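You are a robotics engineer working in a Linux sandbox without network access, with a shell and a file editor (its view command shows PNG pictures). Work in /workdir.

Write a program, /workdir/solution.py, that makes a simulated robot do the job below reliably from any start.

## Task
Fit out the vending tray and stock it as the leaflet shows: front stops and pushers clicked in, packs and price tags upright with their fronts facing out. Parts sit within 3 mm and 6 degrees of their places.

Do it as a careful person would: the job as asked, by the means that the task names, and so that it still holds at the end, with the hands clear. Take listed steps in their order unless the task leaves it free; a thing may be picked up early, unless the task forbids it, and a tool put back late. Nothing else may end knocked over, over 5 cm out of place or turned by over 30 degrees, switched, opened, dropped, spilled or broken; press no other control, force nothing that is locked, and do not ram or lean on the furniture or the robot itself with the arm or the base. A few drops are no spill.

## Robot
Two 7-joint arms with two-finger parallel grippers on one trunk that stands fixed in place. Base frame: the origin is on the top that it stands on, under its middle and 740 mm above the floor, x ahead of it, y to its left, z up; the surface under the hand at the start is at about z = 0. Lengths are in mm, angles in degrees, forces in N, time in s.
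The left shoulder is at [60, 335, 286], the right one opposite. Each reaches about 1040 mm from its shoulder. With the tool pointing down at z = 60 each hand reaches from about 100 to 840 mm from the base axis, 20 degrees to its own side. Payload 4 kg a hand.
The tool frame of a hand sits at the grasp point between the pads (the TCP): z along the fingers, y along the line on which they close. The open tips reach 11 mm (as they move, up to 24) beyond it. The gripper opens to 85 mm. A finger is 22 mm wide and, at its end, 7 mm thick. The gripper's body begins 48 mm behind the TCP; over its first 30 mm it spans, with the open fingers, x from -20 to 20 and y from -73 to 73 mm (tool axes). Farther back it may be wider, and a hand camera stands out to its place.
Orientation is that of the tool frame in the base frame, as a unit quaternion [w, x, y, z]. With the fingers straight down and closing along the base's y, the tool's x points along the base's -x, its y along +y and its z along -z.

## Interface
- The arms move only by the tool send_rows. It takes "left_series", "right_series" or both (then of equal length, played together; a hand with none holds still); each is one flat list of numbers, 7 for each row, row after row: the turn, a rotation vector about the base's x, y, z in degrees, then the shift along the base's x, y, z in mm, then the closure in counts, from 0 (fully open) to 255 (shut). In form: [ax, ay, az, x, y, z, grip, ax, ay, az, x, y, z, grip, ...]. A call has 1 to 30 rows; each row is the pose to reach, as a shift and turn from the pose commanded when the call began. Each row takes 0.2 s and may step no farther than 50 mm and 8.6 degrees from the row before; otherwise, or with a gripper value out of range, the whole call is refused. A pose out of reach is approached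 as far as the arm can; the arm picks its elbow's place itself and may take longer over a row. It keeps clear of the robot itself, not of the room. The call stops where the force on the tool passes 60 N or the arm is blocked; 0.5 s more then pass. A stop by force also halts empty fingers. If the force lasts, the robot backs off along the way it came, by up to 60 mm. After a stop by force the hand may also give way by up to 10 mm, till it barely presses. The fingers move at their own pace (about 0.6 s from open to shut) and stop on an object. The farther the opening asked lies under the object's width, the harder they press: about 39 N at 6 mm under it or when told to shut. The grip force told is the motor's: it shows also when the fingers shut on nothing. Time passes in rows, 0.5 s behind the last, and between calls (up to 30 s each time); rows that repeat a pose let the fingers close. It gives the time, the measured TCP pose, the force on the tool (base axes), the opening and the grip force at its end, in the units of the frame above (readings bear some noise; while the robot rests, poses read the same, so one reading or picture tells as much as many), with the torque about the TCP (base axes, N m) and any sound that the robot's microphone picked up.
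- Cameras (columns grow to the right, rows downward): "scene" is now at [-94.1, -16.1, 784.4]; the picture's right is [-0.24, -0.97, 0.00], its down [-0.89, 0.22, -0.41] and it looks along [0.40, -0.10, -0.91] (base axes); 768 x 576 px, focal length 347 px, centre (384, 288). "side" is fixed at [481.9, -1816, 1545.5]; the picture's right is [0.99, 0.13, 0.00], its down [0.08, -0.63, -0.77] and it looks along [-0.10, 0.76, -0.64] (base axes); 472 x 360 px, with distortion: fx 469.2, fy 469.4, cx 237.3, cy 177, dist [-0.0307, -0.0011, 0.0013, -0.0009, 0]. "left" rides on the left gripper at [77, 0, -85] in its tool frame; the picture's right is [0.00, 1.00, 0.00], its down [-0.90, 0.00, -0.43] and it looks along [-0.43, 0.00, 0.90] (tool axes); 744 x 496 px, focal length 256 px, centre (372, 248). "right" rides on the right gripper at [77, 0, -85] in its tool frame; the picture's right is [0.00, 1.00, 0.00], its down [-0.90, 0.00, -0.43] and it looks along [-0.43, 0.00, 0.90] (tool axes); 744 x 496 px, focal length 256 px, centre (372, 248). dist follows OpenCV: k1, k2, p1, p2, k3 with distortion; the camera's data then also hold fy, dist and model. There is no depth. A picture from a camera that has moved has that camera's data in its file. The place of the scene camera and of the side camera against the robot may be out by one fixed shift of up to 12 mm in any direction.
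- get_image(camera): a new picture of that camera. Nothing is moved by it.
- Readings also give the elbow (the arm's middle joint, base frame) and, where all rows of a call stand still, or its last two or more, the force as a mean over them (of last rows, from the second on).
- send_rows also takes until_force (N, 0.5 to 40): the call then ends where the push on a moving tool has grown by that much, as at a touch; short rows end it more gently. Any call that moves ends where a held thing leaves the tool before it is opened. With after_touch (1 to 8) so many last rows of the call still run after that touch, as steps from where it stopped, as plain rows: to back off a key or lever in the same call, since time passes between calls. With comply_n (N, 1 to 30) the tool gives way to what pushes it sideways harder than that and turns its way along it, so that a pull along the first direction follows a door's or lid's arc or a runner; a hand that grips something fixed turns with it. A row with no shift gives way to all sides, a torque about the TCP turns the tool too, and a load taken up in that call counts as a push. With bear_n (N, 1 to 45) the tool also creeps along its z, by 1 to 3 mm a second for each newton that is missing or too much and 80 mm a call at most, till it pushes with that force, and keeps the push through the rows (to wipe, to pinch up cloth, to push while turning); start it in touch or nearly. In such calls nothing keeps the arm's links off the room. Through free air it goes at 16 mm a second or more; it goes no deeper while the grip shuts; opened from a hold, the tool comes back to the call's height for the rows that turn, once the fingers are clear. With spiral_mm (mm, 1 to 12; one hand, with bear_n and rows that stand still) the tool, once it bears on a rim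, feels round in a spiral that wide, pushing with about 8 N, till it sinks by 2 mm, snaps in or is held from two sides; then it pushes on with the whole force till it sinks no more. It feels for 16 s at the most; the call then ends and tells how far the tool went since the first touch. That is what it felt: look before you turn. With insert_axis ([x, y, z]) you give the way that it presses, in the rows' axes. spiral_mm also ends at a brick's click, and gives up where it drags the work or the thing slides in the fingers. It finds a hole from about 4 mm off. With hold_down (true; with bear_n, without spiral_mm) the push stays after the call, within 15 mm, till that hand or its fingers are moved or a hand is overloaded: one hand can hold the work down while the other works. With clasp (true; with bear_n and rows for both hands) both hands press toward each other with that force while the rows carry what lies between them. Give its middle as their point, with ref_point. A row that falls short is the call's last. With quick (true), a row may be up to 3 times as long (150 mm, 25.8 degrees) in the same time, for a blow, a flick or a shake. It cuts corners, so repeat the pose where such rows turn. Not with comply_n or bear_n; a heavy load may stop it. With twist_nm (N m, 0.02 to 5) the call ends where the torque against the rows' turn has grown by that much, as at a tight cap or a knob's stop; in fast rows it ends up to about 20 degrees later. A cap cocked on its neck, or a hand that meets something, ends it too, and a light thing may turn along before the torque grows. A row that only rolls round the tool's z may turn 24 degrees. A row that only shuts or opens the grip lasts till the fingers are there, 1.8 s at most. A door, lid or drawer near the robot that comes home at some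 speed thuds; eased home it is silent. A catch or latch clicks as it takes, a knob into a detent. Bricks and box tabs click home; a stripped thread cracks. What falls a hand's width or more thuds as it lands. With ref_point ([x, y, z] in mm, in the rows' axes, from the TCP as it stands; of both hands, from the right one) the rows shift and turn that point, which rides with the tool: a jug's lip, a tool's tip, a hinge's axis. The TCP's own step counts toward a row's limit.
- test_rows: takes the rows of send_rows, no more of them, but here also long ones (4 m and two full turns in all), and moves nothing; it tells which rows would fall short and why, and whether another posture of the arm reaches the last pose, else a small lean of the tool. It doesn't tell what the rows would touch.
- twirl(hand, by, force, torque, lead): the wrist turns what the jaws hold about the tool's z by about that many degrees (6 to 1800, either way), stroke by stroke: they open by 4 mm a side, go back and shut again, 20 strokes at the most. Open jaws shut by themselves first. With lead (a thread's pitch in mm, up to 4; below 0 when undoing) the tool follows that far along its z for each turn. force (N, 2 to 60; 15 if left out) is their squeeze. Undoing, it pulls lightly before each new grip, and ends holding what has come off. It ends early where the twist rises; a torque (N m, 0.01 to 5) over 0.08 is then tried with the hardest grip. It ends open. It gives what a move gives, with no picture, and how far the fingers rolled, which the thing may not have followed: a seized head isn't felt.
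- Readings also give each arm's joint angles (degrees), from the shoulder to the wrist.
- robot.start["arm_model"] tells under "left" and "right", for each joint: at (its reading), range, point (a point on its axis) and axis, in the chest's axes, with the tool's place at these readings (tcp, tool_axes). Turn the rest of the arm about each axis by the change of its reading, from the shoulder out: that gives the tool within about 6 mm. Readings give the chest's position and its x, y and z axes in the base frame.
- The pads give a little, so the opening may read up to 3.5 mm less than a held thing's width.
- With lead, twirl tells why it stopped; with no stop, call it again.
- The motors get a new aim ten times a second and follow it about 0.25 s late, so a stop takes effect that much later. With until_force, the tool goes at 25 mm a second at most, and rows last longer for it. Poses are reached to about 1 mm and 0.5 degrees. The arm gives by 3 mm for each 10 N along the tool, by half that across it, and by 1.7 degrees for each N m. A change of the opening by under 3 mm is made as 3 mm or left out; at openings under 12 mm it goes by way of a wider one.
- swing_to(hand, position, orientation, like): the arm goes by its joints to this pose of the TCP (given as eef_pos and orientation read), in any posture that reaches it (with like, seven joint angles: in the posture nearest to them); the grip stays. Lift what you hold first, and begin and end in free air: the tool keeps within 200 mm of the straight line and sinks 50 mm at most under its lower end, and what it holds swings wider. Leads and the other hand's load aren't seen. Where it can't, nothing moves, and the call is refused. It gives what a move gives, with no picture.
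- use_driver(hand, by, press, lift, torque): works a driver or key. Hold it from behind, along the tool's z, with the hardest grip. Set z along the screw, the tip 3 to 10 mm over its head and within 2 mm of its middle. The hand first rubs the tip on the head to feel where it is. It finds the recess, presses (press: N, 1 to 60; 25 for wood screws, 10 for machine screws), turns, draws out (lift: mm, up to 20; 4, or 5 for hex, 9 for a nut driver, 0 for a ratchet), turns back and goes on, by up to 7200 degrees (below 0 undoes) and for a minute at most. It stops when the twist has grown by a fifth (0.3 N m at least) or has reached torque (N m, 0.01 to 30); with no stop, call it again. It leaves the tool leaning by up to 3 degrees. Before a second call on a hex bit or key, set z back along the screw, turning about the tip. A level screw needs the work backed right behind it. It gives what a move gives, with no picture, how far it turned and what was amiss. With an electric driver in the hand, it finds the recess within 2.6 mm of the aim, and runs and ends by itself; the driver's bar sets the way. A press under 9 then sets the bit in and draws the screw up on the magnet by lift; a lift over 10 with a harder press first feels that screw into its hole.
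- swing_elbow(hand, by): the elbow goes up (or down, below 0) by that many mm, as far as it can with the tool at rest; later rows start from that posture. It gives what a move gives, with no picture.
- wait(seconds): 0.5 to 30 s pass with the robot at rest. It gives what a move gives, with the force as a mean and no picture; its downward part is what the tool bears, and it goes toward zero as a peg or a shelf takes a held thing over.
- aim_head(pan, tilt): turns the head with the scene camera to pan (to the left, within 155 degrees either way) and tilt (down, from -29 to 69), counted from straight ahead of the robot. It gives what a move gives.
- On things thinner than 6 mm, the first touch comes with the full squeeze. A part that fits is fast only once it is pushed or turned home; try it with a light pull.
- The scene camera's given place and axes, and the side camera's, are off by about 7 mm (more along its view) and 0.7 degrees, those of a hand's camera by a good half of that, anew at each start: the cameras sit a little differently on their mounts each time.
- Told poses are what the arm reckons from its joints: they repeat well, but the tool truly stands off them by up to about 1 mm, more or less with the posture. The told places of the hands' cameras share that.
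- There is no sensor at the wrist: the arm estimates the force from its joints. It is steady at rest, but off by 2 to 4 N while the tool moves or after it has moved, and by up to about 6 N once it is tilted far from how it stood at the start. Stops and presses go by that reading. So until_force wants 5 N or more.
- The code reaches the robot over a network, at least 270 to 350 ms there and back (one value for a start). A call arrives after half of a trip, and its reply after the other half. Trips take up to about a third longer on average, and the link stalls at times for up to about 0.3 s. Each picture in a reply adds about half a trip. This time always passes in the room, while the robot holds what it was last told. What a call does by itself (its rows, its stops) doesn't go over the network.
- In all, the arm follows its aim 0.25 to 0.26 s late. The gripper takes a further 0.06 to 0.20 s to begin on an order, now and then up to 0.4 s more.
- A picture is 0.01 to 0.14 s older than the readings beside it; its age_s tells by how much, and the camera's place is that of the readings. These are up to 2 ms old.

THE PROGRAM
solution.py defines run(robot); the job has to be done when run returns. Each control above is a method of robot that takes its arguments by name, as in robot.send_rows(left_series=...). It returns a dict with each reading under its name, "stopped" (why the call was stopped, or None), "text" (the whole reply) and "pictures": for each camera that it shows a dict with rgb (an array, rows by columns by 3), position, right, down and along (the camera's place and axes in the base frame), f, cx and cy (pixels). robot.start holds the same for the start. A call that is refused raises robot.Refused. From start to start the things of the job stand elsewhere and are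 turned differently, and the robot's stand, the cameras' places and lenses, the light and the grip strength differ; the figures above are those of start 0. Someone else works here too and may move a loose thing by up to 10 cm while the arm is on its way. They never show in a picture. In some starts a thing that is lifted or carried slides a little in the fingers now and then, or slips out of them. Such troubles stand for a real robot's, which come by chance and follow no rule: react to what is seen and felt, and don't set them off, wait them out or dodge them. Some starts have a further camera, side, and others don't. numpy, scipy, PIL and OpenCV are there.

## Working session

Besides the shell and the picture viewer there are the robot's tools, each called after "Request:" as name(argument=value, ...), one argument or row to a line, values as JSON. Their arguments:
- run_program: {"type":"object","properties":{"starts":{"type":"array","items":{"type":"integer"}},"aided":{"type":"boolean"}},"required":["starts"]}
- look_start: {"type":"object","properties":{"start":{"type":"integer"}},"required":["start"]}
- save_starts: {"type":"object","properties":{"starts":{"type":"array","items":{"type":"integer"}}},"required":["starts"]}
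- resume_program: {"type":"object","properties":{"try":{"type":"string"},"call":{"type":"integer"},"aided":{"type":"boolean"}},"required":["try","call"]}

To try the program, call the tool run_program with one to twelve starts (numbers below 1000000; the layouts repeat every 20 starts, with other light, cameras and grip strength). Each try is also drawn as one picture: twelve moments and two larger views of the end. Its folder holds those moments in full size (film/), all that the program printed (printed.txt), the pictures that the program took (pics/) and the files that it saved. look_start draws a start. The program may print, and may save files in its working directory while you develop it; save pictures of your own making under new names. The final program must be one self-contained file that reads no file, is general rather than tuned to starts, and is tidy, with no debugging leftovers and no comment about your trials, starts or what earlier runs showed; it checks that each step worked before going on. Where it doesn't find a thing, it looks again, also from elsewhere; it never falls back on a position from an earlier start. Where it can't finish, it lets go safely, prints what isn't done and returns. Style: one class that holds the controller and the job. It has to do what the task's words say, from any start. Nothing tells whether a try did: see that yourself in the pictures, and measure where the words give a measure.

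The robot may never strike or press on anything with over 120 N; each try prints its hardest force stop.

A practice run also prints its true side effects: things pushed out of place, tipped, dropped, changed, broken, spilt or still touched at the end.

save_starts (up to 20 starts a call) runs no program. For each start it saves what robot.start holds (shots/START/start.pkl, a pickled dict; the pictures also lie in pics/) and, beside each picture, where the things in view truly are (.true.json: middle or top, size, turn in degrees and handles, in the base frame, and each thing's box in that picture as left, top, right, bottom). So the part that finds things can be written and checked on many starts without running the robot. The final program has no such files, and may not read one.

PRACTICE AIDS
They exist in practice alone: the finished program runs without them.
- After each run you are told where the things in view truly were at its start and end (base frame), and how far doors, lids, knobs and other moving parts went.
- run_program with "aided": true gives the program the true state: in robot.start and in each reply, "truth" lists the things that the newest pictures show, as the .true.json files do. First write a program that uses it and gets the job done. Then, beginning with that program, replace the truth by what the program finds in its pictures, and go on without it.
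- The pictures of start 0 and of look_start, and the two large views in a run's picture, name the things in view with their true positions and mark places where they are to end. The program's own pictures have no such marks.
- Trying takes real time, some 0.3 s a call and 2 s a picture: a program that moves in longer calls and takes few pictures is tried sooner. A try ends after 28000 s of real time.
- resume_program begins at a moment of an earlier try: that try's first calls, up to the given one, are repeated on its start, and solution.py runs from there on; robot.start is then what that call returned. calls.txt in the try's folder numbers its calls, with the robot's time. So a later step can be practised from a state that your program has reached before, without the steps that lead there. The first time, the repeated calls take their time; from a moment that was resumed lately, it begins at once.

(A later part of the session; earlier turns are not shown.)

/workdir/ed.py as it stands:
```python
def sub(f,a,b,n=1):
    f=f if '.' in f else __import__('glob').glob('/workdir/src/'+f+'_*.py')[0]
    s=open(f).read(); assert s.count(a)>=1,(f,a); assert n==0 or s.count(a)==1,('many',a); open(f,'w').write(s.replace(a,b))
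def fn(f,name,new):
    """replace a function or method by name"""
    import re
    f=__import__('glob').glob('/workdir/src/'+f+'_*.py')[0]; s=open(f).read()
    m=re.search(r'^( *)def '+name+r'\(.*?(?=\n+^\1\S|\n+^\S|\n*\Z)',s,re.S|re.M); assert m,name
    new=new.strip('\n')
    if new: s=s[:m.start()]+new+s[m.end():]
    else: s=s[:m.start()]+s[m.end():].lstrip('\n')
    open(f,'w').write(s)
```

Request:
run_program(
  starts=[1,4,13,2,5,6],
  aided=true,
)

```text
start 1: the program ran to its end; ended at 1068 s after 421 calls; force stops 0; side effects: none; picture: runs/009_start1/film.png
truly, at the start (base frame, mm): lane divider middle [395.0, 319.0, 24.0], turned -80.0 degrees; lane divider middle [398.0, 277.0, 24.0], turned -90.0 degrees; lane divider middle [397.0, 243.0, 24.0], turned -90.0 degrees; lane divider middle [408.0, 181.0, 20.0], turned -97.0 degrees; price tag middle [463.0, -75.0, 20.0], turned -90.0 degrees; small battery pack middle [286.0, -227.0, 37.0], turned 103.0 degrees; small battery pack middle [181.0, -234.0, 37.0], turned -127.0 degrees; price tag middle [463.0, 75.0, 20.0], turned -90.0 degrees; wall charger pack middle [503.0, -381.0, 53.0], turned 72.0 degrees; price tag middle [463.0, 0.0, 20.0], turned -90.0 degrees; data cable pack middle [375.0, -210.0, 37.0], turned -121.0 degrees; data cable pack middle [438.0, -198.0, 37.0], turned -66.0 degrees; front stop middle [155.0, 184.0, 15.0], turned -62.0 degrees; lane pusher middle [372.0, 377.0, 25.0], turned -64.0 degrees; front stop middle [282.0, 230.0, 15.0], turned -101.0 degrees; lane pusher middle [526.0, 346.0, 25.0], turned -118.0 degrees
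truly, at the end (base frame, mm): lane divider middle [326.0, -100.0, 32.0], turned -90.0 degrees; lane divider middle [327.0, 100.0, 32.0], turned 90.0 degrees; lane divider middle [326.0, 41.0, 32.0], turned -90.0 degrees; lane divider middle [327.0, -40.0, 32.0], turned 90.0 degrees; price tag middle [463.0, -75.0, 20.0], turned -90.0 degrees; small battery pack middle [286.0, -227.0, 37.0], turned 103.0 degrees; small battery pack middle [181.0, -234.0, 37.0], turned -127.0 degrees; price tag middle [463.0, 75.0, 20.0], turned -90.0 degrees; wall charger pack middle [503.0, -381.0, 53.0], turned 72.0 degrees; price tag middle [463.0, 0.0, 20.0], turned -90.0 degrees; data cable pack middle [382.0, -307.0, 26.0], turned -138.0 degrees; data cable pack middle [438.0, -198.0, 37.0], turned -66.0 degrees; front stop middle [263.0, 70.0, 27.0], turned -90.0 degrees; lane pusher middle [340.0, 0.0, 37.0], turned -90.0 degrees; front stop middle [263.0, 0.0, 27.0], turned -90.0 degrees; lane pusher middle [340.0, 70.0, 37.0], turned -90.0 degrees
blue front stop at x -72, y -70: the front stop does not go into its place
orange pusher at x 6, y -70: a pusher is not where it was
orange pusher at x 6, y -70: no clear way for the left hand
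orange pusher at x 6, y -70: no orange pusher is to be found
orange pusher at x 6, y -70: no orange pusher is to be found
orange pusher at x 6, y -70: no orange pusher is to be found
orange pusher at x 6, y -70: no orange pusher is to be found
orange pusher at x 6, y -70: no orange pusher is to be found
Not done: orange pusher at x 6, y -70; purple price tag at x -100, y 70; red price tag at x -100, y 0; teal price tag at x -100, y -70; purple small pack at x -22, y 70; purple small pack at x -49, y 70; teal small pack at x -22, y -70; teal small pack at x -49, y -70; red large pack at x -36, y 0
cpu 199 clock 1068.0

start 4: the program ran to its end; ended at 479 s after 219 calls; force stops 0; side effects: none; picture: runs/009_start4/film.png
truly, at the start (base frame, mm): lane divider middle [357.0, 346.0, 20.0], turned -95.0 degrees; lane divider middle [342.0, 277.0, 24.0], turned -90.0 degrees; lane divider middle [348.0, 243.0, 24.0], turned -90.0 degrees; lane divider middle [348.0, 209.0, 24.0], turned -90.0 degrees; price tag middle [413.0, -75.0, 20.0], turned -90.0 degrees; small battery pack middle [162.0, -224.0, 37.0], turned -94.0 degrees; small battery pack middle [237.0, -289.0, 37.0], turned -79.0 degrees; price tag middle [413.0, 75.0, 20.0], turned -90.0 degrees; wall charger pack middle [332.0, -396.0, 53.0], turned -78.0 degrees; price tag middle [413.0, 0.0, 20.0], turned -90.0 degrees; data cable pack middle [404.0, -190.0, 37.0], turned -77.0 degrees; data cable pack middle [411.0, -273.0, 37.0], turned -126.0 degrees; front stop middle [208.0, 211.0, 3.0], turned -87.0 degrees; lane pusher middle [296.0, 432.0, 25.0], turned -103.0 degrees; front stop middle [177.0, 332.0, 3.0], turned -121.0 degrees; lane pusher middle [512.0,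 299.0, 25.0], turned -105.0 degrees
truly, at the end (base frame, mm): lane divider middle [277.0, 100.0, 32.0], turned -90.0 degrees; lane divider middle [277.0, 40.0, 32.0], turned 90.0 degrees; lane divider middle [277.0, -40.0, 32.0], turned -90.0 degrees; lane divider middle [277.0, -101.0, 32.0], turned -90.0 degrees; price tag middle [413.0, -75.0, 20.0], turned -90.0 degrees; small battery pack middle [162.0, -224.0, 37.0], turned -94.0 degrees; small battery pack middle [237.0, -289.0, 37.0], turned -79.0 degrees; price tag middle [413.0, 75.0, 20.0], turned -90.0 degrees; wall charger pack middle [332.0, -396.0, 53.0], turned -78.0 degrees; price tag middle [413.0, 0.0, 20.0], turned -90.0 degrees; data cable pack middle [404.0, -190.0, 37.0], turned -77.0 degrees; data cable pack middle [411.0, -273.0, 37.0], turned -126.0 degrees; front stop middle [213.0, 0.0, 27.0], turned -90.0 degrees; lane pusher middle [291.0, 0.0, 37.0], turned -90.0 degrees; front stop middle [213.0, -70.0, 27.0], turned -90.0 degrees; lane pusher middle [291.0, 70.0, 37.0], turned -90.0 degrees
orange pusher at x 6, y -70: no grasp takes a pusher to its place
orange pusher at x 6, y -70: no grasp takes a pusher to its place
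orange pusher at x 6, y -70: no grasp takes a pusher to its place
orange pusher at x 6, y -70: no grasp takes a pusher to its place
orange pusher at x 6, y -70: no grasp takes a pusher to its place
orange pusher at x 6, y -70: no grasp takes a pusher to its place
orange pusher at x 6, y -70: no grasp takes a pusher to its place
Not done: orange pusher at x 6, y -70; purple price tag at x -100, y 70; red price tag at x -100, y 0; teal price tag at x -100, y -70; purple small pack at x -22, y 70; purple small pack at x -49, y 70; teal small pack at x -22, y -70; teal small pack at x -49, y -70; red large pack at x -36, y 0
cpu 77 clock 479.3

start 13: the program ran to its end; ended at 1569 s after 825 calls; force stops 0; side effects: none; picture: runs/009_start13/film.png
truly, at the start (base frame, mm): lane divider middle [405.0, 285.0, 20.0], turned -87.0 degrees; lane divider middle [412.0, 261.0, 24.0], turned -90.0 degrees; lane divider middle [398.0, 193.0, 24.0], turned -90.0 degrees; lane divider middle [403.0, 130.0, 20.0], turned -91.0 degrees; price tag middle [463.0, -125.0, 20.0], turned -90.0 degrees; small battery pack middle [215.0, -260.0, 37.0], turned -110.0 degrees; small battery pack middle [248.0, -370.0, 37.0], turned -101.0 degrees; price tag middle [463.0, 25.0, 20.0], turned -90.0 degrees; wall charger pack middle [437.0, -358.0, 53.0], turned -106.0 degrees; price tag middle [463.0, -50.0, 20.0], turned -90.0 degrees; data cable pack middle [438.0, -259.0, 37.0], turned -88.0 degrees; data cable pack middle [312.0, -279.0, 37.0], turned -1.0 degrees; front stop middle [186.0, 102.0, 15.0], turned -93.0 degrees; lane pusher middle [336.0, 337.0, 25.0], turned -86.0 degrees; front stop middle [271.0, 218.0, 15.0], turned -79.0 degrees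; lane pusher middle [384.0, 374.0, 25.0], turned -72.0 degrees
truly, at the end (base frame, mm): lane divider middle [327.0, 50.0, 32.0], turned -90.0 degrees; lane divider middle [327.0, -10.0, 32.0], turned -90.0 degrees; lane divider middle [327.0, -150.0, 32.0], turned 90.0 degrees; lane divider middle [327.0, -90.0, 32.0], turned 90.0 degrees; price tag middle [235.0, 20.0, 28.0], turned -90.0 degrees; small battery pack middle [312.0, 20.0, 49.0], turned -90.0 degrees; small battery pack middle [284.0, 20.0, 49.0], turned -90.0 degrees; price tag middle [235.0, -50.0, 28.0], turned -90.0 degrees; wall charger pack middle [300.0, -50.0, 65.0], turned -90.0 degrees; price tag middle [234.0, -122.0, 34.0], turned -90.0 degrees; data cable pack middle [283.0, -120.0, 49.0], turned -90.0 degrees; data cable pack middle [314.0, -120.0, 49.0], turned -90.0 degrees; front stop middle [263.0, 20.0, 27.0], turned -90.0 degrees; lane pusher middle [340.0, -50.0, 37.0], turned -90.0 degrees; front stop middle [263.0, -50.0, 27.0], turned -90.0 degrees; lane pusher middle [341.0, 20.0, 37.0], turned -90.0 degrees
red price tag at x -100, y 0: the price tag does not go into its place
teal price tag at x -100, y -70: the price tag does not go into its place
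teal price tag at x -100, y -70: the price tag does not go into its place
purple small pack at x -49, y 70: the small pack does not go into its place
purple small pack at x -49, y 70: the purple small pack at x -49, y 70 is not seated (off by 1.5 mm and 3.6 degrees)
purple small pack at x -49, y 70: the purple small pack at x -49, y 70 is not seated (off by 2.1 mm and 1.6 degrees)
teal small pack at x -22, y -70: the teal small pack at x -22, y -70 is not seated (off by 4.0 mm and 0.4 degrees)
teal small pack at x -22, y -70: the teal small pack at x -22, y -70 is not seated (off by 3.9 mm and 0.4 degrees)
teal small pack at x -22, y -70: the teal small pack at x -22, y -70 is not seated (off by 4.3 mm and 0.6 degrees)
teal small pack at x -49, y -70: the teal small pack at x -49, y -70 is not seated (off by 2.2 mm and 2.1 degrees)
teal small pack at x -49, y -70: the teal small pack at x -49, y -70 is not seated (off by 3.7 mm and 4.3 degrees)
teal small pack at x -49, y -70: a small pack is not where it was
teal small pack at x -49, y -70: a small pack is not where it was
teal small pack at x -49, y -70: the teal small pack at x -49, y -70 is not seated (off by 2.0 mm and 3.4 degrees)
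teal small pack at x -49, y -70: the teal small pack at x -49, y -70 is not seated (off by 2.1 mm and 4.1 degrees)
The tray is fitted out and stocked.
cpu 167 clock 1569.0

start 2: the program ran to its end; ended at 1334 s after 695 calls; force stops 0; side effects: none; picture: runs/009_start2/film.png
truly, at the start (base frame, mm): lane divider middle [398.0, 211.0, 24.0], turned -90.0 degrees; lane divider middle [398.0, 177.0, 24.0], turned -90.0 degrees; lane divider middle [398.0, 143.0, 24.0], turned -90.0 degrees; lane divider middle [412.0, 69.0, 5.0], turned -90.0 degrees; price tag middle [463.0, -175.0, 20.0], turned -90.0 degrees; small battery pack middle [156.0, -217.0, 37.0], turned -53.0 degrees; small battery pack middle [197.0, -388.0, 37.0], turned -52.0 degrees; price tag middle [463.0, -25.0, 20.0], turned -90.0 degrees; wall charger pack middle [403.0, -480.0, 53.0], turned -79.0 degrees; price tag middle [463.0, -100.0, 20.0], turned -90.0 degrees; data cable pack middle [471.0, -294.0, 37.0], turned -149.0 degrees; data cable pack middle [390.0, -391.0, 37.0], turned 126.0 degrees; front stop middle [165.0, -2.0, 3.0], turned 11.0 degrees; lane pusher middle [344.0, 324.0, 25.0], turned -115.0 degrees; front stop middle [159.0, 74.0, 15.0], turned -78.0 degrees; lane pusher middle [500.0, 252.0, 25.0], turned -108.0 degrees
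truly, at the end (base frame, mm): lane divider middle [327.0, -60.0, 32.0], turned -90.0 degrees; lane divider middle [327.0, -140.0, 32.0], turned 90.0 degrees; lane divider middle [327.0, -201.0, 32.0], turned -90.0 degrees; lane divider middle [328.0, 0.0, 32.0], turned 90.0 degrees; price tag middle [235.0, -30.0, 28.0], turned -90.0 degrees; small battery pack middle [312.0, -30.0, 49.0], turned -90.0 degrees; small battery pack middle [285.0, -29.0, 49.0], turned -90.0 degrees; price tag middle [234.0, -101.0, 28.0], turned -90.0 degrees; wall charger pack middle [403.0, -480.0, 53.0], turned -79.0 degrees; price tag middle [235.0, -171.0, 28.0], turned -90.0 degrees; data cable pack middle [310.0, -170.0, 49.0], turned -90.0 degrees; data cable pack middle [390.0, -391.0, 37.0], turned 126.0 degrees; front stop middle [263.0, -170.0, 27.0], turned -90.0 degrees; lane pusher middle [341.0, -100.0, 37.0], turned -90.0 degrees; front stop middle [263.0, -100.0, 27.0], turned -90.0 degrees; front stop middle [263.0, -30.0, 27.0], turned -90.0 degrees
white divider at x -8, y -100: the divider left the hand
white divider at x -8, y -100: a divider is not where it was
white divider at x -8, y 100: the divider does not go into its place
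white divider at x -8, y 100: the divider left the hand
blue front stop at x -72, y -70: the fingers closed to 15.7 mm on a front stop 3 mm wide
blue front stop at x -72, y -70: the front stop left the hand
blue front stop at x -72, y -70: the front stop does not go into its place
orange pusher at x 6, y -70: the fingers closed to 30.0 mm on a pusher 40 mm wide
purple small pack at x -22, y 70: the purple small pack at x -22, y 70 is not seated (off by 2.4 mm and 0.2 degrees)
teal small pack at x -22, y -70: the teal small pack at x -22, y -70 is not seated (off by 3.2 mm and 0.8 degrees)
teal small pack at x -22, y -70: the teal small pack at x -22, y -70 is not seated (off by 3.4 mm and 1.0 degrees)
teal small pack at x -22, y -70: the teal small pack at x -22, y -70 is not seated (off by 3.9 mm and 0.6 degrees)
teal small pack at x -22, y -70: the teal small pack at x -22, y -70 is not seated (off by 3.9 mm and 0.8 degrees)
teal small pack at x -22, y -70: the teal small pack at x -22, y -70 is not seated (off by 3.4 mm and 1.0 degrees)
teal small pack at x -22, y -70: the teal small pack at x -22, y -70 is not seated (off by 3.9 mm and 0.8 degrees)
teal small pack at x -22, y -70: the teal small pack at x -22, y -70 is not seated (off by 3.2 mm and 0.8 degrees)
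Not done: teal small pack at x -22, y -70; teal small pack at x -49, y -70; red large pack at x -36, y 0
cpu 161 clock 1333.8

start 5: the program ran to its end; ended at 1040 s after 592 calls; force stops 1, the hardest at 67 N; side effects: none; picture: runs/009_start5/film.png
truly, at the start (base frame, mm): lane divider middle [422.0, 299.0, 20.0], turned -88.0 degrees; lane divider middle [398.0, 227.0, 24.0], turned -90.0 degrees; lane divider middle [398.0, 193.0, 24.0], turned -90.0 degrees; lane divider middle [384.0, 127.0, 20.0], turned -93.0 degrees; price tag middle [463.0, -125.0, 20.0], turned -90.0 degrees; small battery pack middle [150.0, -241.0, 37.0], turned 155.0 degrees; small battery pack middle [241.0, -318.0, 37.0], turned -27.0 degrees; price tag middle [463.0, 25.0, 20.0], turned -90.0 degrees; wall charger pack middle [434.0, -444.0, 53.0], turned -112.0 degrees; price tag middle [463.0, -50.0, 20.0], turned -90.0 degrees; data cable pack middle [302.0, -294.0, 37.0], turned 99.0 degrees; data cable pack middle [424.0, -342.0, 37.0], turned -108.0 degrees; front stop middle [120.0, 105.0, 3.0], turned -173.0 degrees; lane pusher middle [369.0, 377.0, 25.0], turned -104.0 degrees; front stop middle [192.0, 205.0, 15.0], turned -121.0 degrees; lane pusher middle [455.0, 352.0, 25.0], turned -105.0 degrees
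truly, at the end (base frame, mm): lane divider middle [277.0, -87.0, 41.0], turned -4.0 degrees; lane divider middle [77.0, -72.0, 30.0], turned -4.0 degrees; lane divider middle [138.0, -76.0, 34.0], turned -4.0 degrees; lane divider middle [217.0, -82.0, 38.0], turned 176.0 degrees; price tag middle [463.0, -125.0, 20.0], turned -90.0 degrees; small battery pack middle [150.0, -241.0, 37.0], turned 155.0 degrees; small battery pack middle [241.0, -318.0, 37.0], turned -27.0 degrees; price tag middle [463.0, 25.0, 20.0], turned -90.0 degrees; wall charger pack middle [434.0, -444.0, 53.0], turned -112.0 degrees; price tag middle [463.0, -50.0, 20.0], turned -90.0 degrees; data cable pack middle [302.0, -294.0, 37.0], turned 99.0 degrees; data cable pack middle [424.0, -342.0, 37.0], turned -108.0 degrees; front stop middle [163.0, -121.0, 30.0], turned 2.0 degrees; lane pusher middle [369.0, 377.0, 25.0], turned -104.0 degrees; front stop middle [103.0, -138.0, 27.0], turned -4.0 degrees; lane pusher middle [455.0, 352.0, 25.0], turned -105.0 degrees
white divider at x -8, y 100: the divider does not go into its place
blue front stop at x -72, y 70: the front stop does not go into its place
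blue front stop at x -72, y 70: the front stop does not go into its place
blue front stop at x -72, y 70: the front stop does not go into its place
blue front stop at x -72, y 70: the front stop does not go into its place
blue front stop at x -72, y 70: the front stop does not go into its place
blue front stop at x -72, y 70: the front stop does not go into its place
blue front stop at x -72, y 0: the left hand was stopped: stopped in row 1 (left hand): the force on the tool passed its limit at 67 N (the readings are from after the stop); the commanded pose is now the measured one
blue front stop at x -72, y 0: no grasp takes a front stop to its place
blue front stop at x -72, y 0: the front stop does not go into its place
blue front stop at x -72, y 0: a front stop is not where it was
blue front stop at x -72, y 0: a front stop is not where it was
blue front stop at x -72, y 0: a front stop is not where it was
blue front stop at x -72, y 0: a front stop is not where it was
Not done: blue front stop at x -72, y 0; blue front stop at x -72, y -70; orange pusher at x 6, y 70; orange pusher at x 6, y 0; orange pusher at x 6, y -70; purple price tag at x -100, y 70; red price tag at x -100, y 0; teal price tag at x -100, y -70; purple small pack at x -22, y 70; purple small pack at x -49, y 70; teal small pack at x -22, y -70; teal small pack at x -49, y -70; red large pack at x -36, y 0
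cpu 141 clock 1040.2

start 6: the program ran to its end; ended at 407 s after 183 calls; force stops 0; side effects: vt fence3 is still touched; picture: runs/009_start6/film.png
truly, at the start (base frame, mm): lane divider middle [429.0, 298.0, 20.0], turned -91.0 degrees; lane divider middle [398.0, 227.0, 24.0], turned -90.0 degrees; lane divider middle [398.0, 193.0, 24.0], turned -90.0 degrees; lane divider middle [398.0, 159.0, 24.0], turned -90.0 degrees; price tag middle [463.0, -125.0, 20.0], turned -90.0 degrees; small battery pack middle [146.0, -172.0, 37.0], turned -107.0 degrees; small battery pack middle [254.0, -280.0, 37.0], turned -94.0 degrees; price tag middle [463.0, 25.0, 20.0], turned -90.0 degrees; wall charger pack middle [432.0, -344.0, 53.0], turned -107.0 degrees; price tag middle [463.0, -50.0, 20.0], turned -90.0 degrees; data cable pack middle [428.0, -248.0, 37.0], turned -58.0 degrees; data cable pack middle [298.0, -369.0, 37.0], turned -84.0 degrees; front stop middle [237.0, 144.0, 3.0], turned -156.0 degrees; lane pusher middle [236.0, 317.0, 25.0], turned -82.0 degrees; front stop middle [219.0, 249.0, 15.0], turned -82.0 degrees; lane pusher middle [421.0, 376.0, 25.0], turned -66.0 degrees
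truly, at the end (base frame, mm): lane divider middle [327.0, 50.0, 32.0], turned 90.0 degrees; lane divider middle [327.0, -150.0, 32.0], turned -90.0 degrees; lane divider middle [327.0, -10.0, 32.0], turned -90.0 degrees; lane divider middle [327.0, -90.0, 32.0], turned -90.0 degrees; price tag middle [463.0, -125.0, 20.0], turned -90.0 degrees; small battery pack middle [146.0, -172.0, 37.0], turned -107.0 degrees; small battery pack middle [254.0, -280.0, 37.0], turned -94.0 degrees; price tag middle [463.0, 25.0, 20.0], turned -90.0 degrees; wall charger pack middle [432.0, -344.0, 53.0], turned -107.0 degrees; price tag middle [463.0, -50.0, 20.0], turned -90.0 degrees; data cable pack middle [428.0, -248.0, 37.0], turned -58.0 degrees; data cable pack middle [298.0, -369.0, 37.0], turned -84.0 degrees; front stop middle [263.0, -50.0, 27.0], turned -90.0 degrees; lane pusher middle [236.0, 317.0, 25.0], turned -82.0 degrees; front stop middle [263.0, 20.0, 27.0], turned -89.0 degrees; lane pusher middle [421.0, 376.0, 25.0], turned -66.0 degrees
blue front stop at x -72, y -70: the left hand fell short of its pose
blue front stop at x -72, y -70: the left hand fell short of its pose
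blue front stop at x -72, y -70: the left hand fell short of its pose
blue front stop at x -72, y -70: the left hand fell short of its pose
blue front stop at x -72, y -70: the left hand fell short of its pose
blue front stop at x -72, y -70: the left hand fell short of its pose
blue front stop at x -72, y -70: the left hand fell short of its pose
Traceback (most recent call last):
  File "solution.py", line 1764, in run
    try: job.work()
         ~~~~~~~~^^
  File "solution.py", line 1682, in work
    self.park(hand)
    ~~~~~~~~~^^^^^^
  File "solution.py", line 1264, in park
    self.travel(hand, goal)
    ~~~~~~~~~~~^^^^^^^^^^^^
  File "solution.py", line 1246, in travel
    self.follow(hand, path)
    ~~~~~~~~~~~^^^^^^^^^^^^
  File "solution.py", line 1234, in follow
    raise RuntimeError(f"the {hand} hand fell short of its pose")
RuntimeError: the left hand fell short of its pose
cpu 70 clock 407.0
```

```bash
cd /workdir
grep -v "^ *[0-9.]* *note" runs/009_start5/log.txt | cut -c1-185 | awk '/== fill blue/{f=1} f' | grep -E "look|gauge|tray|!!|STOP|- |==|plan|OK" | sed -n 1,70p
```

```text
 315.6 == fill blue front stop at x -72, y 70 call 169
 315.6   plan right 7.8 handed [119.4 103.3  23.2] lean 10 open 64 cpu 0.4
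 315.6   plan right 1.7  [196.3 200.9  41.1] lean 0 open 17 cpu 0.4
 315.6   plan right 7.7 handed [264.3 234.5  23.2] lean 10 open 64 cpu 0.6
 326.3 look 41 right call 172
 326.3   plan right 0.5  [195.7 202.1  41.1] lean 0 open 17 cpu 0.4
 335.0 - seat
 337.2 look 42 right call 178
 337.2   gauge front stop True [ 2.1  0.1 -5.6][-0.  10.8  0. ] BEFORE true-est [0.5 0.3 1. ] yaw 0 tilt 0 vs 0
 337.2   tray [ 0.2  0.2 -0. ][-0.  0. -0.] 
 341.5    r 9 8 STOP ): the force on the tool changed by as much as  [268.1  22.1  87.4] e [-0.3  0.3 21.5][0.1 0.1 0.3] F [-0.6 -1.   1.9] g 2.9 44.2
 342.5 look 43 right call 182
 342.5   gauge front stop True [-0.1 -0.1  0.7][ 0.  0. -0.] BEFORE true-est [ 0.2 -2.8 -4. ] yaw -0 tilt 11 vs 0
 342.5   tray [ 0.2  0.1 -0. ][ 0. -0. -0.] 
 346.0    r 8 8 STOP ): the force on the tool changed by as much as  [268.3  22.6  87.2] e [-0.1  0.5 20.6][ 0.1 -0.  -0.3] F [-0.4 -0.2  1.2] g 2.9 44.4
 347.0 look 44 right call 186
 347.0   gauge front stop True [ 0.1  0.2 -0.2][-0. -0.  0.] BEFORE true-est [ 0.5 -2.8 -3.6] yaw 0 tilt 11 vs 0
 347.0   tray [ 0.3  0.5 -0. ][-0. -0. -0.] 
 350.5    r 8 8 STOP ): the force on the tool changed by as much as  [269.5  22.7  87. ] e [ 0.   0.4 20.5][-0.3  0.   0.2] F [-0.7  0.3 -0.1] g 2.9 44.2
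 351.5 look 45 right call 190
 351.5   gauge front stop True [-0.1 -0.4  0.1][ 0.   0.  -0.1] BEFORE true-est [ 0.3 -3.  -3.5] yaw -0 tilt 12 vs 0
 351.5   tray [-0.2  0.2 -0. ][-0. -0. -0.] 
 355.1    r 8 8 STOP ): the force on the tool changed by as much as  [267.4  21.7  87.4] e [ 0.4 -0.4 20.9][ 0.2  0.  -0.3] F [-0.7 -0.8  0.4] g 2.9 44.8
 356.1 look 46 right call 194
 356.1   gauge front stop True [ 0.2 -0.1 -0.3][ 0.  0. -0.] BEFORE true-est [ 0.1 -2.2 -3.4] yaw 0 tilt 11 vs 0
 356.1   tray [ 0.2  0.2 -0. ][-0. -0. -0.] 
 359.5    r 8 8 STOP ): the force on the tool changed by as much as  [267.9  23.5  87.2] e [-0.7  0.1 21. ][ 0.2  0.  -0.2] F [-0.3  0.4 -0.3] g 2.9 44.5
 360.5 look 47 right call 198
 360.5   gauge front stop True [ 0.4  0.2 -0. ][-0.  0.  0.] BEFORE true-est [ 0.6 -2.9 -3.7] yaw 0 tilt 11 vs 0
 360.5   tray [ 0.3  0.7 -0. ][-0. -0. -0.] 
 364.0    r 8 8 STOP ): the force on the tool changed by as much as  [268.8  21.1  87.5] e [ 0.3  0.6 21.2][-0.3  0.1  0.3] F [-0.2 -0.5  1.5] g 2.9 45.1
 365.1 look 48 right call 202
 365.1   gauge front stop True [-0.4 -0.1  0.6][-0. -0. -0.] BEFORE true-est [ 0.6 -3.5 -3.9] yaw -0 tilt 12 vs 0
 365.1   tray [ 0.   0.5 -0. ][-0. -0. -0.] 
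 368.6    r 8 8 STOP ): the force on the tool changed by as much as  [270.5  21.9  87.2] e [-0.1 -0.4 20.5][ 0.2 -0.5 -0.2] F [-0.8 -0.5  1.1] g 2.9 44.4
 369.6 look 49 right call 206
 369.6   gauge front stop True [-0.2 -0.1 -0. ][-0. -0. -0.] BEFORE true-est [ 0.8 -2.5 -3.7] yaw 0 tilt 11 vs 1
 369.6   tray [-0.2  0.4 -0. ][-0. -0. -0.] 
 373.1    r 8 8 STOP ): the force on the tool changed by as much as  [265.4  22.6  87.2] e [-0.3  0.1 20.6][ 0.1 -0.   0.3] F [-0.5 -1.   1.7] g 2.9 44.7
 374.1 !! seat the front stop does not go into its place
 374.1 - recover
 377.2 - put_down
 383.6    r 18 6 STOP ): the force on the tool changed by as much as  [162.7  34.8  44.6] e [ 0.4  0.4 22.9][ 0.4 -0.1 -0.1] F [ 0.4  0.2 -0.1] g 2.9 44.1
 386.6   plan right 7.2 handed [119.4 103.3  23.2] lean 10 open 64 cpu 0.4
 386.6   plan right 1.3  [160.4  34.9  49. ] lean 0 open 17 cpu 0.4
 386.6   plan right 7.2 handed [264.  236.5  23.2] lean 10 open 64 cpu 0.6
 389.6 look 50 right call 217
 389.6   plan right 0.8  [160.   34.2  41.1] lean 0 open 17 cpu 0.4
 398.4 - seat
 401.7 look 51 right call 223
 401.7   gauge front stop True [-1.2  0.1 -5.3][-0.  12.2  0. ] BEFORE true-est [ 0.1 -3.9 -0.4] yaw -0 tilt 0 vs 0
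 401.7   tray [ 0.2  0.4 -0.1][-0.   0.  -0.1] 
 406.1    r 10 8 STOP ): the force on the tool changed by as much as  [268.5  25.7  86.3] e [ 0.2 -0.1 21.6][-0.1  0.   0.2] F [-1.5  0.8  1.8] g 2.9 43.9
 407.1 look 52 right call 227
 407.1   gauge front stop True [-0.3  0.2  0.2][-0.  0.  0.] BEFORE true-est [ 0.3 -3.8 -4.6] yaw -0 tilt 12 vs 0
 407.1   tray [0. 0. 0.][0. 0. 0.] same
 410.6    r 8 8 STOP ): the force on the tool changed by as much as  [268.2  26.2  86.4] e [ 0.4  0.5 21.5][-0.1  0.   0.1] F [-0.4  0.6  0.3] g 2.9 44.7
 411.6 look 53 right call 231
 411.6   gauge front stop True [ 0.2  0.  -0.2][-0.  0. -0.] BEFORE true-est [ 0.5 -3.9 -4.6] yaw -0 tilt 13 vs 0
 411.6   tray [ 0.2  0.4 -0. ][-0.  -0.  -0.1] 
 415.1    r 8 8 STOP ): the force on the tool changed by as much as  [269.4  26.1  86.2] e [ 0.1  0.2 21.5][-0.  -0.  -0.3] F [ 0.4  0.8 -0.9] g 2.9 44.4
 416.1 look 54 right call 235
 416.1   gauge front stop True [ 0.  -0.2  0.1][ 0.   0.1 -0. ] BEFORE true-est [ 0.1 -4.3 -4.8] yaw 0 tilt 13 vs 0
 416.1   tray [ 0.   0.5 -0. ][-0.  -0.  -0.1] 
 419.5    r 8 8 STOP ): the force on the tool changed by as much as  [266.5  25.8  86.2] e [-0.4 -0.3 21.4][0.1 0.  0.2] F [-0.9  0.3  0.7] g 2.9 44.3
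 420.6 look 55 right call 239
 420.6   gauge front stop True [-0.1 -0.3 -0.1][ 0.   0.1 -0.1] BEFORE true-est [ 0.1 -3.4 -5. ] yaw -0 tilt 13 vs 0
 420.6   tray [-0.   0.2 -0. ][-0.  -0.  -0.1] 
 424.0    r 8 8 STOP ): the force on the tool changed by as much as  [268.4  27.4  85.7] e [ 0.1 -0.  21. ][ 0.   0.1 -0.2] F [-0.1  0.1  1.3] g 2.9 45.0
 425.1 look 56 right call 243
```

View /workdir/runs/009_start5/film.png

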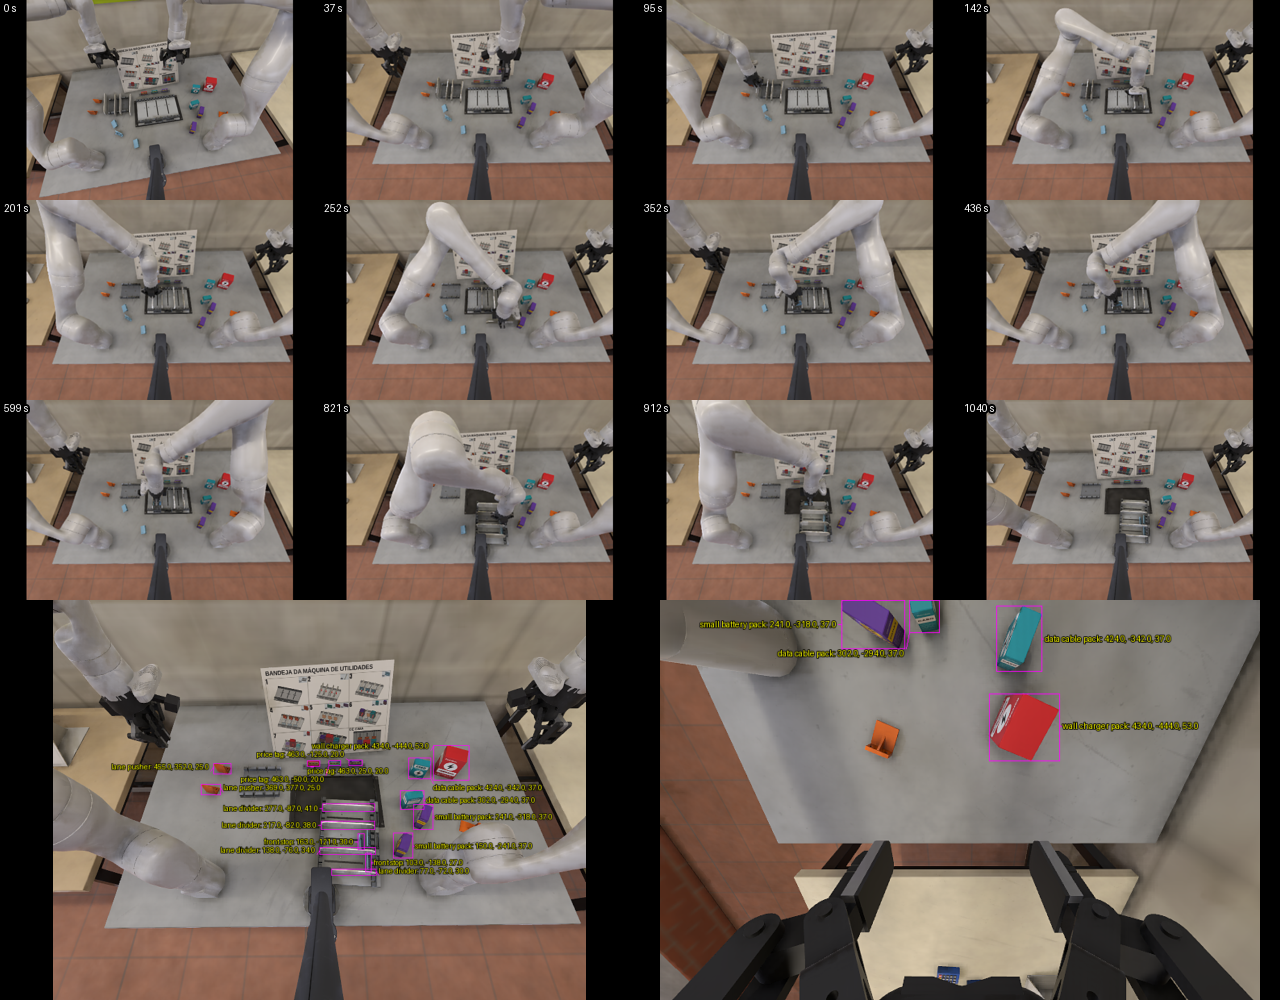

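```bash
cd /workdir
for s in 1 4 13 2 5 6; do echo "start $s"; awk '/- seat|- hand_over/{f=1} /gauge/&&f{print; f=0}' runs/009_start$s/log.txt | sed 's/  */ /g; s/gauge //; s/true-est//' | cut -c1-130; done
```

```text
start 1
 104.5 divider True [ 4.8 -0. 0.3][0. 0. 0.1] BEFORE  [1. 0.3 0.6] yaw 0 tilt 4 vs 0
 150.1 divider True [-0.3 -0.1 -0.2][0. 0. 0.1] BEFORE  [ 0.7 -0.7 0.1] yaw 180 tilt 0 vs 0
 180.6 divider True [ 2. 0.5 -0.5][-0. -0. 0.1] BEFORE  [ 0.8 -0.7 -0.4] yaw 0 tilt 0 vs 0
 217.5 divider True [0.9 0.4 0.8][-0. 0.1 0.1] BEFORE  [-0. 0.5 -0.3] yaw -180 tilt 0 vs 0
 250.6 front stop True [ 0.2 -0. -1. ][0. 0.1 0. ] BEFORE  [ 0.1 0.2 -0. ] yaw 0 tilt 0 vs 0
 281.0 front stop True [ 1. -0.2 -0.7][0. 0.1 0. ] BEFORE  [0.1 1.3 0.4] yaw 0 tilt 0 vs 0
 316.4 front stop True [ 2.8 0.3 -4.8][-0. 0.8 0. ] BEFORE vs 0
 408.0 front stop True [-0.2 0.7 -0.6][-0. 0.1 0.1] BEFORE vs 0
 443.9 pusher True [0.1 0.2 1.2][-0. -0. 0.] BEFORE  [-0.4 -0.2 -0.5] yaw -0 tilt 0 vs 0
 478.6 pusher True [0.1 0.5 1. ][-0. 0. 0.] BEFORE  [-0.2 -0.1 0.1] yaw 0 tilt 0 vs 0
start 4
 103.6 divider True [-0.3 0.9 0.2][0. 0. 0.2] BEFORE  [0.4 0.9 0.3] yaw -1 tilt 0 vs 0
 133.9 divider True [0.2 0.1 0.2][-0. 0. 0.2] BEFORE  [ 0.4 -0.1 -0.4] yaw 0 tilt 0 vs 0
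 163.1 divider True [1.3 1. 0.3][-0. 0. 0.1] BEFORE  [ 0.1 0.6 -0.8] yaw -180 tilt 0 vs 0
 196.9 divider True [ 0.4 -0.1 0.1][0. 0. 0.2] BEFORE  [-0.7 0.5 -0.7] yaw -180 tilt 0 vs 0
 230.3 front stop True [-0.8 -0.6 -0.1][ 0.1 0.1 -0. ] BEFORE vs 0
 260.2 front stop True [-1.1 0.1 2.2][-0. 0.1 -0. ] BEFORE  [1. 0.1 0.3] yaw -180 tilt 115 vs 115
 298.9 front stop True [-0.2 0.7 -0.3][-0. 0. 0.1] BEFORE  [ 0.1 0.7 -0.6] yaw -0 tilt 0 vs 0
 332.6 front stop True [-0.3 0.3 0.7][-0. 0.2 0.1] BEFORE  [ 0.4 -0.5 0.7] yaw 179 tilt 115 vs 115
 371.4 front stop True [-0.1 0.6 -0.5][-0. -0. 0.1] BEFORE  [ 0.5 0.1 -1.1] yaw 0 tilt 0 vs 0
 404.0 pusher True [-0.2 -0. 0.5][ 0. -0.1 0. ] BEFORE  [-0. 0.3 0.4] yaw 0 tilt 0 vs 0
 437.0 pusher True [-0.7 0.4 2.6][-0.1 0. -0. ] BEFORE  [-0.5 0.5 -3.6] yaw 0 tilt 0 vs 0
start 13
 106.5 divider True [ 0.1 0.1 -0.1][-0. -0. -0.1] BEFORE  [-0.2 0.2 0.1] yaw -180 tilt 0 vs 0
 149.2 divider True [0.2 0.2 0. ][-0. 0. -0.1] BEFORE  [0.2 0.3 0.1] yaw -180 tilt 0 vs 0
 179.7 divider True [ 2.1 -0.4 -0.8][ 0. -0.1 0.1] BEFORE  [ 0.2 -0. -0.5] yaw 0 tilt 0 vs 0
 214.2 divider True [ 0.6 -0.5 0. ][ 0. -0. -0.] BEFORE  [0.1 0.4 0.1] yaw 0 tilt 0 vs 0
 247.3 front stop True [ 0.4 -0.5 0. ][ 0. 0.1 -0. ] BEFORE  [-0.2 0.4 -0.2] yaw 0 tilt 0 vs 0
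 279.5 front stop True [ 0.1 -0.2 0.2][ 0. -0. -0.] BEFORE  [-0.2 0.4 -0.4] yaw 0 tilt 0 vs 0
 323.0 front stop True [ 0. -0.5 0.1][ 0. -0.1 -0.1] BEFORE vs 0
 358.2 pusher True [-1.5 -0.5 0.8][ 0. 0.1 -0. ] BEFORE  [-0.4 0.1 0.2] yaw 0 tilt 1 vs 0
 398.8 pusher True [-0.8 -0.4 0.4][ 0. 0.1 -0.1] BEFORE  [ 0.3 1. -0.2] yaw 0 tilt 0 vs 0
 438.2 pusher True [-1.3 -0.2 2.3][0. 0.2 0. ] BEFORE vs 90
 464.0 pusher True [ 0.2 -0.5 0.1][ 0. 0. -0.1] BEFORE vs 0
 497.3 price tag True [-0.9 0.2 0.2][-0. 0. 0.] BEFORE  [-0.3 -0.3 0.3] yaw 0 tilt 0 vs 0
 523.8 price tag True [-1.2 -0.2 0.6][-0. -0. -0.] BEFORE  [0.6 0.5 0.4] yaw 0 tilt 0 vs 0
 610.5 price tag True [-1.1 0.3 0.8][-0. 0. 0.] BEFORE  [-0. 0.1 0.9] yaw 0 tilt 0 vs 0
 668.8 price tag True [-0.8 0.2 -0.1][-0. -0. 0.] BEFORE  [ 0.3 0.2 -0.3] yaw 0 tilt 0 vs 0
 756.1 price tag True [-1.4 0.2 -0.2][-0. -0. 0.] BEFORE  [0.2 0.8 1.1] yaw -0 tilt 0 vs 0
 845.9 price tag True [8.2 0.2 0.5][-0. -0. 0.] BEFORE  [-0.5 -9.4 -0.2] yaw 0 tilt 0 vs 0
 896.5 small pack True [-1.9 -0. 0.8][-0. -0.1 0. ] BEFORE  [-0.1 0.1 1.9] yaw -0 tilt 0 vs 0
 928.1 small pack True [-0.9 -0.2 -0.1][ 0. 0. -0.] BEFORE  [ 0.5 -0. 2. ] yaw 0 tilt 0 vs 0
 998.5 small pack True [-0.2 0.1 0.1][0. 0.3 0. ] BEFORE  [ 0.4 -0.8 2.1] yaw 0 tilt 0 vs 0
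1051.5 small pack True [-1.8 -0.3 1. ][0. 0.3 0.1] BEFORE  [-0.3 -0.8 1.9] yaw -1 tilt 0 vs 0
1082.6 small pack True [-1.2 -0.1 1.1][ 0. 0.1 -0. ] BEFORE  [-1.2 -0.1 1.3] yaw 0 tilt 0 vs 0
1120.1 small pack True [-0.6 0.3 -0. ][-0. -3.4 0. ] BEFORE  [-2.8 0.3 2.1] yaw -0 tilt 0 vs 0
1150.4 small pack True [-1.8 0.1 0.2][-0. -3.3 0. ] BEFORE  [-1.1 -0.3 2.4] yaw 0 tilt 0 vs 0
1180.2 small pack True [-2. 0.6 -0.2][-0.1 -4. 0. ] BEFORE  [-0.6 0.4 2.5] yaw 0 tilt 0 vs 0
1213.6 small pack True [-1.7 -0. 2.7][-0. -0.1 -0. ] BEFORE  [-0.8 -0.2 -0.7] yaw 0 tilt 0 vs 0
1247.3 small pack True [-0.4 0.2 0.9][-0. 2.2 0. ] BEFORE  [ 1.9 -0.7 2.8] yaw -0 tilt 0 vs 0
1282.8 small pack True [-1.3 0.1 0.5][ 0. -4.5 -0.1] BEFORE  [-1. -0.4 0.8] yaw 0 tilt 0 vs 0
1415.6 small pack True [-1.3 0.2 0.1][-0. -4.2 -0. ] BEFORE  [-0.6 -0. 1.2] yaw 0 tilt 0 vs 0
1465.8 small pack True [-1.5 -0.1 -0.9][ 0. -4.7 -0.1] BEFORE  [-0.8 -0.5 1.7] yaw 0 tilt 0 vs 0
1517.1 small pack True [-2.2 0.1 1.5][-0. 0. 0.] BEFORE  [-0.9 -0.8 1.3] yaw 0 tilt 0 vs 0
1551.7 large pack True [-0.4 -0. 0.1][ 0. 0.4 -0. ] BEFORE  [ 1.3 -0.2 2.7] yaw -0 tilt 0 vs 0
start 2
 149.6 divider True [-0.3 0.3 -0.3][-0. 0. -0.] BEFORE  [0.2 0.5 0.5] yaw 0 tilt 0 vs 0
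 181.8 divider True [-0.2 0.1 0.3][0. 0. 0.] BEFORE  [-0.2 0. 0.4] yaw 180 tilt 0 vs 0
 217.3 divider True [-1.7 0.4 -1.3][1.5 2.6 0.7] BEFORE  [-1.6 -0.6 1.6] yaw 98 tilt 90 vs 87
 241.5 divider True [-0. 0.2 0.3][-0. 0.1 0.1] BEFORE  [ 0.1 0.6 -0.2] yaw -0 tilt 0 vs 0
 273.3 divider True [-1.2 -0.1 1. ][-0.5 0. 0.2] BEFORE  [-1. 0.7 -1.5] yaw -4 tilt 84 vs 90
 300.0 divider True [ 2.5 -0.3 -1.1][ 0. -0. -0.] BEFORE  [-0.2 0.1 -1.1] yaw 0 tilt 0 vs 0
 416.3 divider True [ 1.2 -0.1 -0.3][ 0. -0. 0.] BEFORE  [-1.3 0.1 0.1] yaw 180 tilt 0 vs 0
 443.3 front stop True [ 0.7 -0.4 -1. ][ 0. -0. -0.] BEFORE vs 0
 475.8 front stop True [ 0.9 -0.4 -0.6][ 0. 0. -0.] BEFORE  [-0. 0.4 0.1] yaw -0 tilt 0 vs 0
 501.8 front stop True [ 5.6 0.1 -1.3][-0. 28.3 0. ] BEFORE  [0.5 0.2 0.3] yaw 1 tilt 115 vs 115
 550.7 front stop True [-0.7 -0.2 -0.2][ 0. -0.1 -0. ] BEFORE  [ 0.4 -0.1 0.5] yaw -179 tilt 115 vs 115
 590.4 front stop True [ 1.7 -0.1 -0.3][ 0. 0. -0.] BEFORE  [ 0.4 -0.3 -3.6] yaw 0 tilt 0 vs 0
 673.2 front stop True [ 0.3 0.3 -1. ][-0. -0. 0.] BEFORE  [-0.1 -0.7 0.7] yaw -0 tilt 0 vs 0
 708.6 pusher True [-0. -0.2 0.3][ 0. 0.1 -0.1] BEFORE  [ 0.6 -0.9 0.4] yaw 0 tilt 0 vs 0
 742.3 pusher True [-0.7 -0.4 -0.1][ 0. 0. -0.1] BEFORE  [ 0.2 -0.3 0.2] yaw 0 tilt 0 vs 0
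 804.2 pusher True [-1.1 -0. 0.8][ 0. 0. -0.] BEFORE vs 90
 841.7 pusher True [ 4.7 -0. 2.4][-0.1 0. -0.1] BEFORE vs 0
 895.5 price tag True [-1.3 0.4 1. ][-0. -0. 0.] BEFORE  [-0.1 -0.1 0.1] yaw -0 tilt 0 vs 0
 949.6 price tag True [-1.2 -0.3 0.7][-0. -0. -0.] BEFORE  [0.2 0.6 0.4] yaw 0 tilt 0 vs 0
 994.8 price tag True [-0.9 0.3 0.9][-0. -0. 0.] BEFORE  [ 0.1 -0.1 0.2] yaw 0 tilt 0 vs 0
1051.7 small pack True [-1.9 0. 0.4][ 0. 0. -0.1] BEFORE  [-0.4 0.3 2.3] yaw -0 tilt 0 vs 0
1085.0 small pack True [-1.2 0.3 0.3][-0. 0. 0.] BEFORE  [-0.1 0.2 1.5] yaw 0 tilt 0 vs 0
1112.0 small pack True [ 0.3 -0. 1. ][0. 0. 0.] BEFORE  [-1.4 0.2 1.5] yaw 0 tilt 0 vs 0
1146.0 small pack True [-0.9 0.8 -0.2][-0.1 -3.2 0.1] BEFORE  [-1. 0.8 1.7] yaw 0 tilt 0 vs 0
1174.9 small pack True [-1.5 0.1 -0.1][-0. -3.5 0. ] BEFORE  [-0.2 0.3 1.3] yaw 0 tilt 0 vs 0
1203.2 small pack True [-1.7 0.1 0.2][-0.1 -3.5 0.1] BEFORE  [-0.5 -0.1 1.4] yaw -0 tilt 0 vs 0
1231.2 small pack True [-1.9 -0.6 0.5][ 0. -3.4 -0.1] BEFORE  [-0.6 -1. 1.8] yaw 0 tilt 0 vs 0
1260.2 small pack True [-1.5 -0. 0.2][-0. -3. 0.] BEFORE  [-1. -0.3 1.5] yaw -0 tilt 0 vs 0
1289.3 small pack True [-1.6 0.1 -0.4][-0.1 -3.3 0. ] BEFORE  [0.2 0.2 2.1] yaw 0 tilt 0 vs 0
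1318.2 small pack True [-1.5 0.2 -0.1][ 0. -3.2 -0.1] BEFORE  [-0.5 -0.1 2.2] yaw -0 tilt 0 vs 0
start 5
 101.7 divider True [ 1.1 0.1 -0.3][-0. 0. -0.1] BEFORE  [ 0.4 0.3 -0.2] yaw -0 tilt 1 vs 0
 134.0 divider True [ 0.2 0.2 -1.1][-0. -0. 0.1] BEFORE  [ 0. -0.3 0.3] yaw 180 tilt 0 vs 0
 160.2 divider True [ 0.7 0.2 -0.1][-0. 0. 0.] BEFORE  [-0.2 -0.1 -0.3] yaw -0 tilt 0 vs 0
 189.7 divider True [ 3.4 -0.2 -2.1][ 0. -0.1 -0.1] BEFORE  [ 0.1 1.2 -0.5] yaw -0 tilt 1 vs 0
 268.1 divider True [ 2.9 0.3 -1.7][-0. -0.1 -0. ] BEFORE  [ 0. 0. -0.5] yaw -0 tilt 1 vs 0
 337.2 front stop True [ 2.1 0.1 -5.6][-0. 10.8 0. ] BEFORE  [0.5 0.3 1. ] yaw 0 tilt 0 vs 0
 401.7 front stop True [-1.2 0.1 -5.3][-0. 12.2 0. ] BEFORE  [ 0.1 -3.9 -0.4] yaw -0 tilt 0 vs 0
 466.1 front stop True [ 3. -0.2 -5.2][ 0. 12.2 -0. ] BEFORE  [-0. 0.3 -0. ] yaw 0 tilt 0 vs 0
 531.1 front stop True [ 1.5 0.4 -5.3][-0. 9.7 0.1] BEFORE  [ 0.9 -0.4 1.9] yaw 0 tilt 0 vs 0
 599.1 front stop True [ 2.6 -0.1 -4.8][ 0. 12.1 -0. ] BEFORE  [ 0.2 -0.3 -0.6] yaw -0 tilt 0 vs 0
 664.2 front stop True [ 2.7 -0.1 -4.5][-0. 11.8 -0. ] BEFORE  [ 0.1 -0.3 0.1] yaw -0 tilt 0 vs 0
 732.4 front stop True [ 0.3 -0.3 -0.5][ 0. 0.1 -0. ] BEFORE  [0.4 0.6 0.5] yaw 0 tilt 0 vs 0
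 760.6 front stop True [-1.3 0.2 1.7][-0. 0. 0.] BEFORE vs 115
 795.4 front stop True [-3.5 0.7 -1.3][-0.1 -0. 0.1] BEFORE vs 0
 861.3 front stop True [-1.1 0. 0.4][ 0. -0.1 -0.1] BEFORE  [ 1.2 -1.6 -1.2] yaw 180 tilt 116 vs 115
 895.8 front stop True [-2.9 -0. -1.5][-0. 0. -0.] BEFORE  [-1.1 2.9 1.2] yaw -0 tilt 0 vs 0
start 6
 107.8 divider True [ 0.7 -0.1 -0.6][ 0.1 0. -0.5] BEFORE  [ 0.7 -0.8 0.9] yaw -0 tilt 0 vs 0
 140.3 divider True [-0.2 0.6 0.2][-0.1 -0. -0.3] BEFORE  [ 0.9 -0.1 0.6] yaw 0 tilt 0 vs 0
 167.6 divider True [-0.6 0.7 0.3][-0. 0. -0.3] BEFORE  [ 1.5 -0.3 -0.2] yaw -0 tilt 0 vs 0
 207.6 divider True [-0.2 0. -0.5][ 0. -0. -0.4] BEFORE  [ 0.5 -0.2 0.2] yaw -180 tilt 0 vs 0
 243.0 front stop True [ 0.7 -0.2 -0.5][ 0. 0.1 -0. ] BEFORE  [ 0.3 -0.9 -0.1] yaw 1 tilt 0 vs 0
 299.4 front stop True [-1. -0. 1.3][ 0. 0. -0.1] BEFORE  [ 0.2 -1.7 -0.1] yaw -179 tilt 116 vs 115
 334.1 front stop True [ 1.2 0.2 -0.4][-0. -0. -0.] BEFORE  [ 0.9 -1.5 -0. ] yaw 1 tilt 1 vs 0
 365.0 front stop True [0. 0.1 0.1][ 0. 0. -0.1] BEFORE vs 115
```

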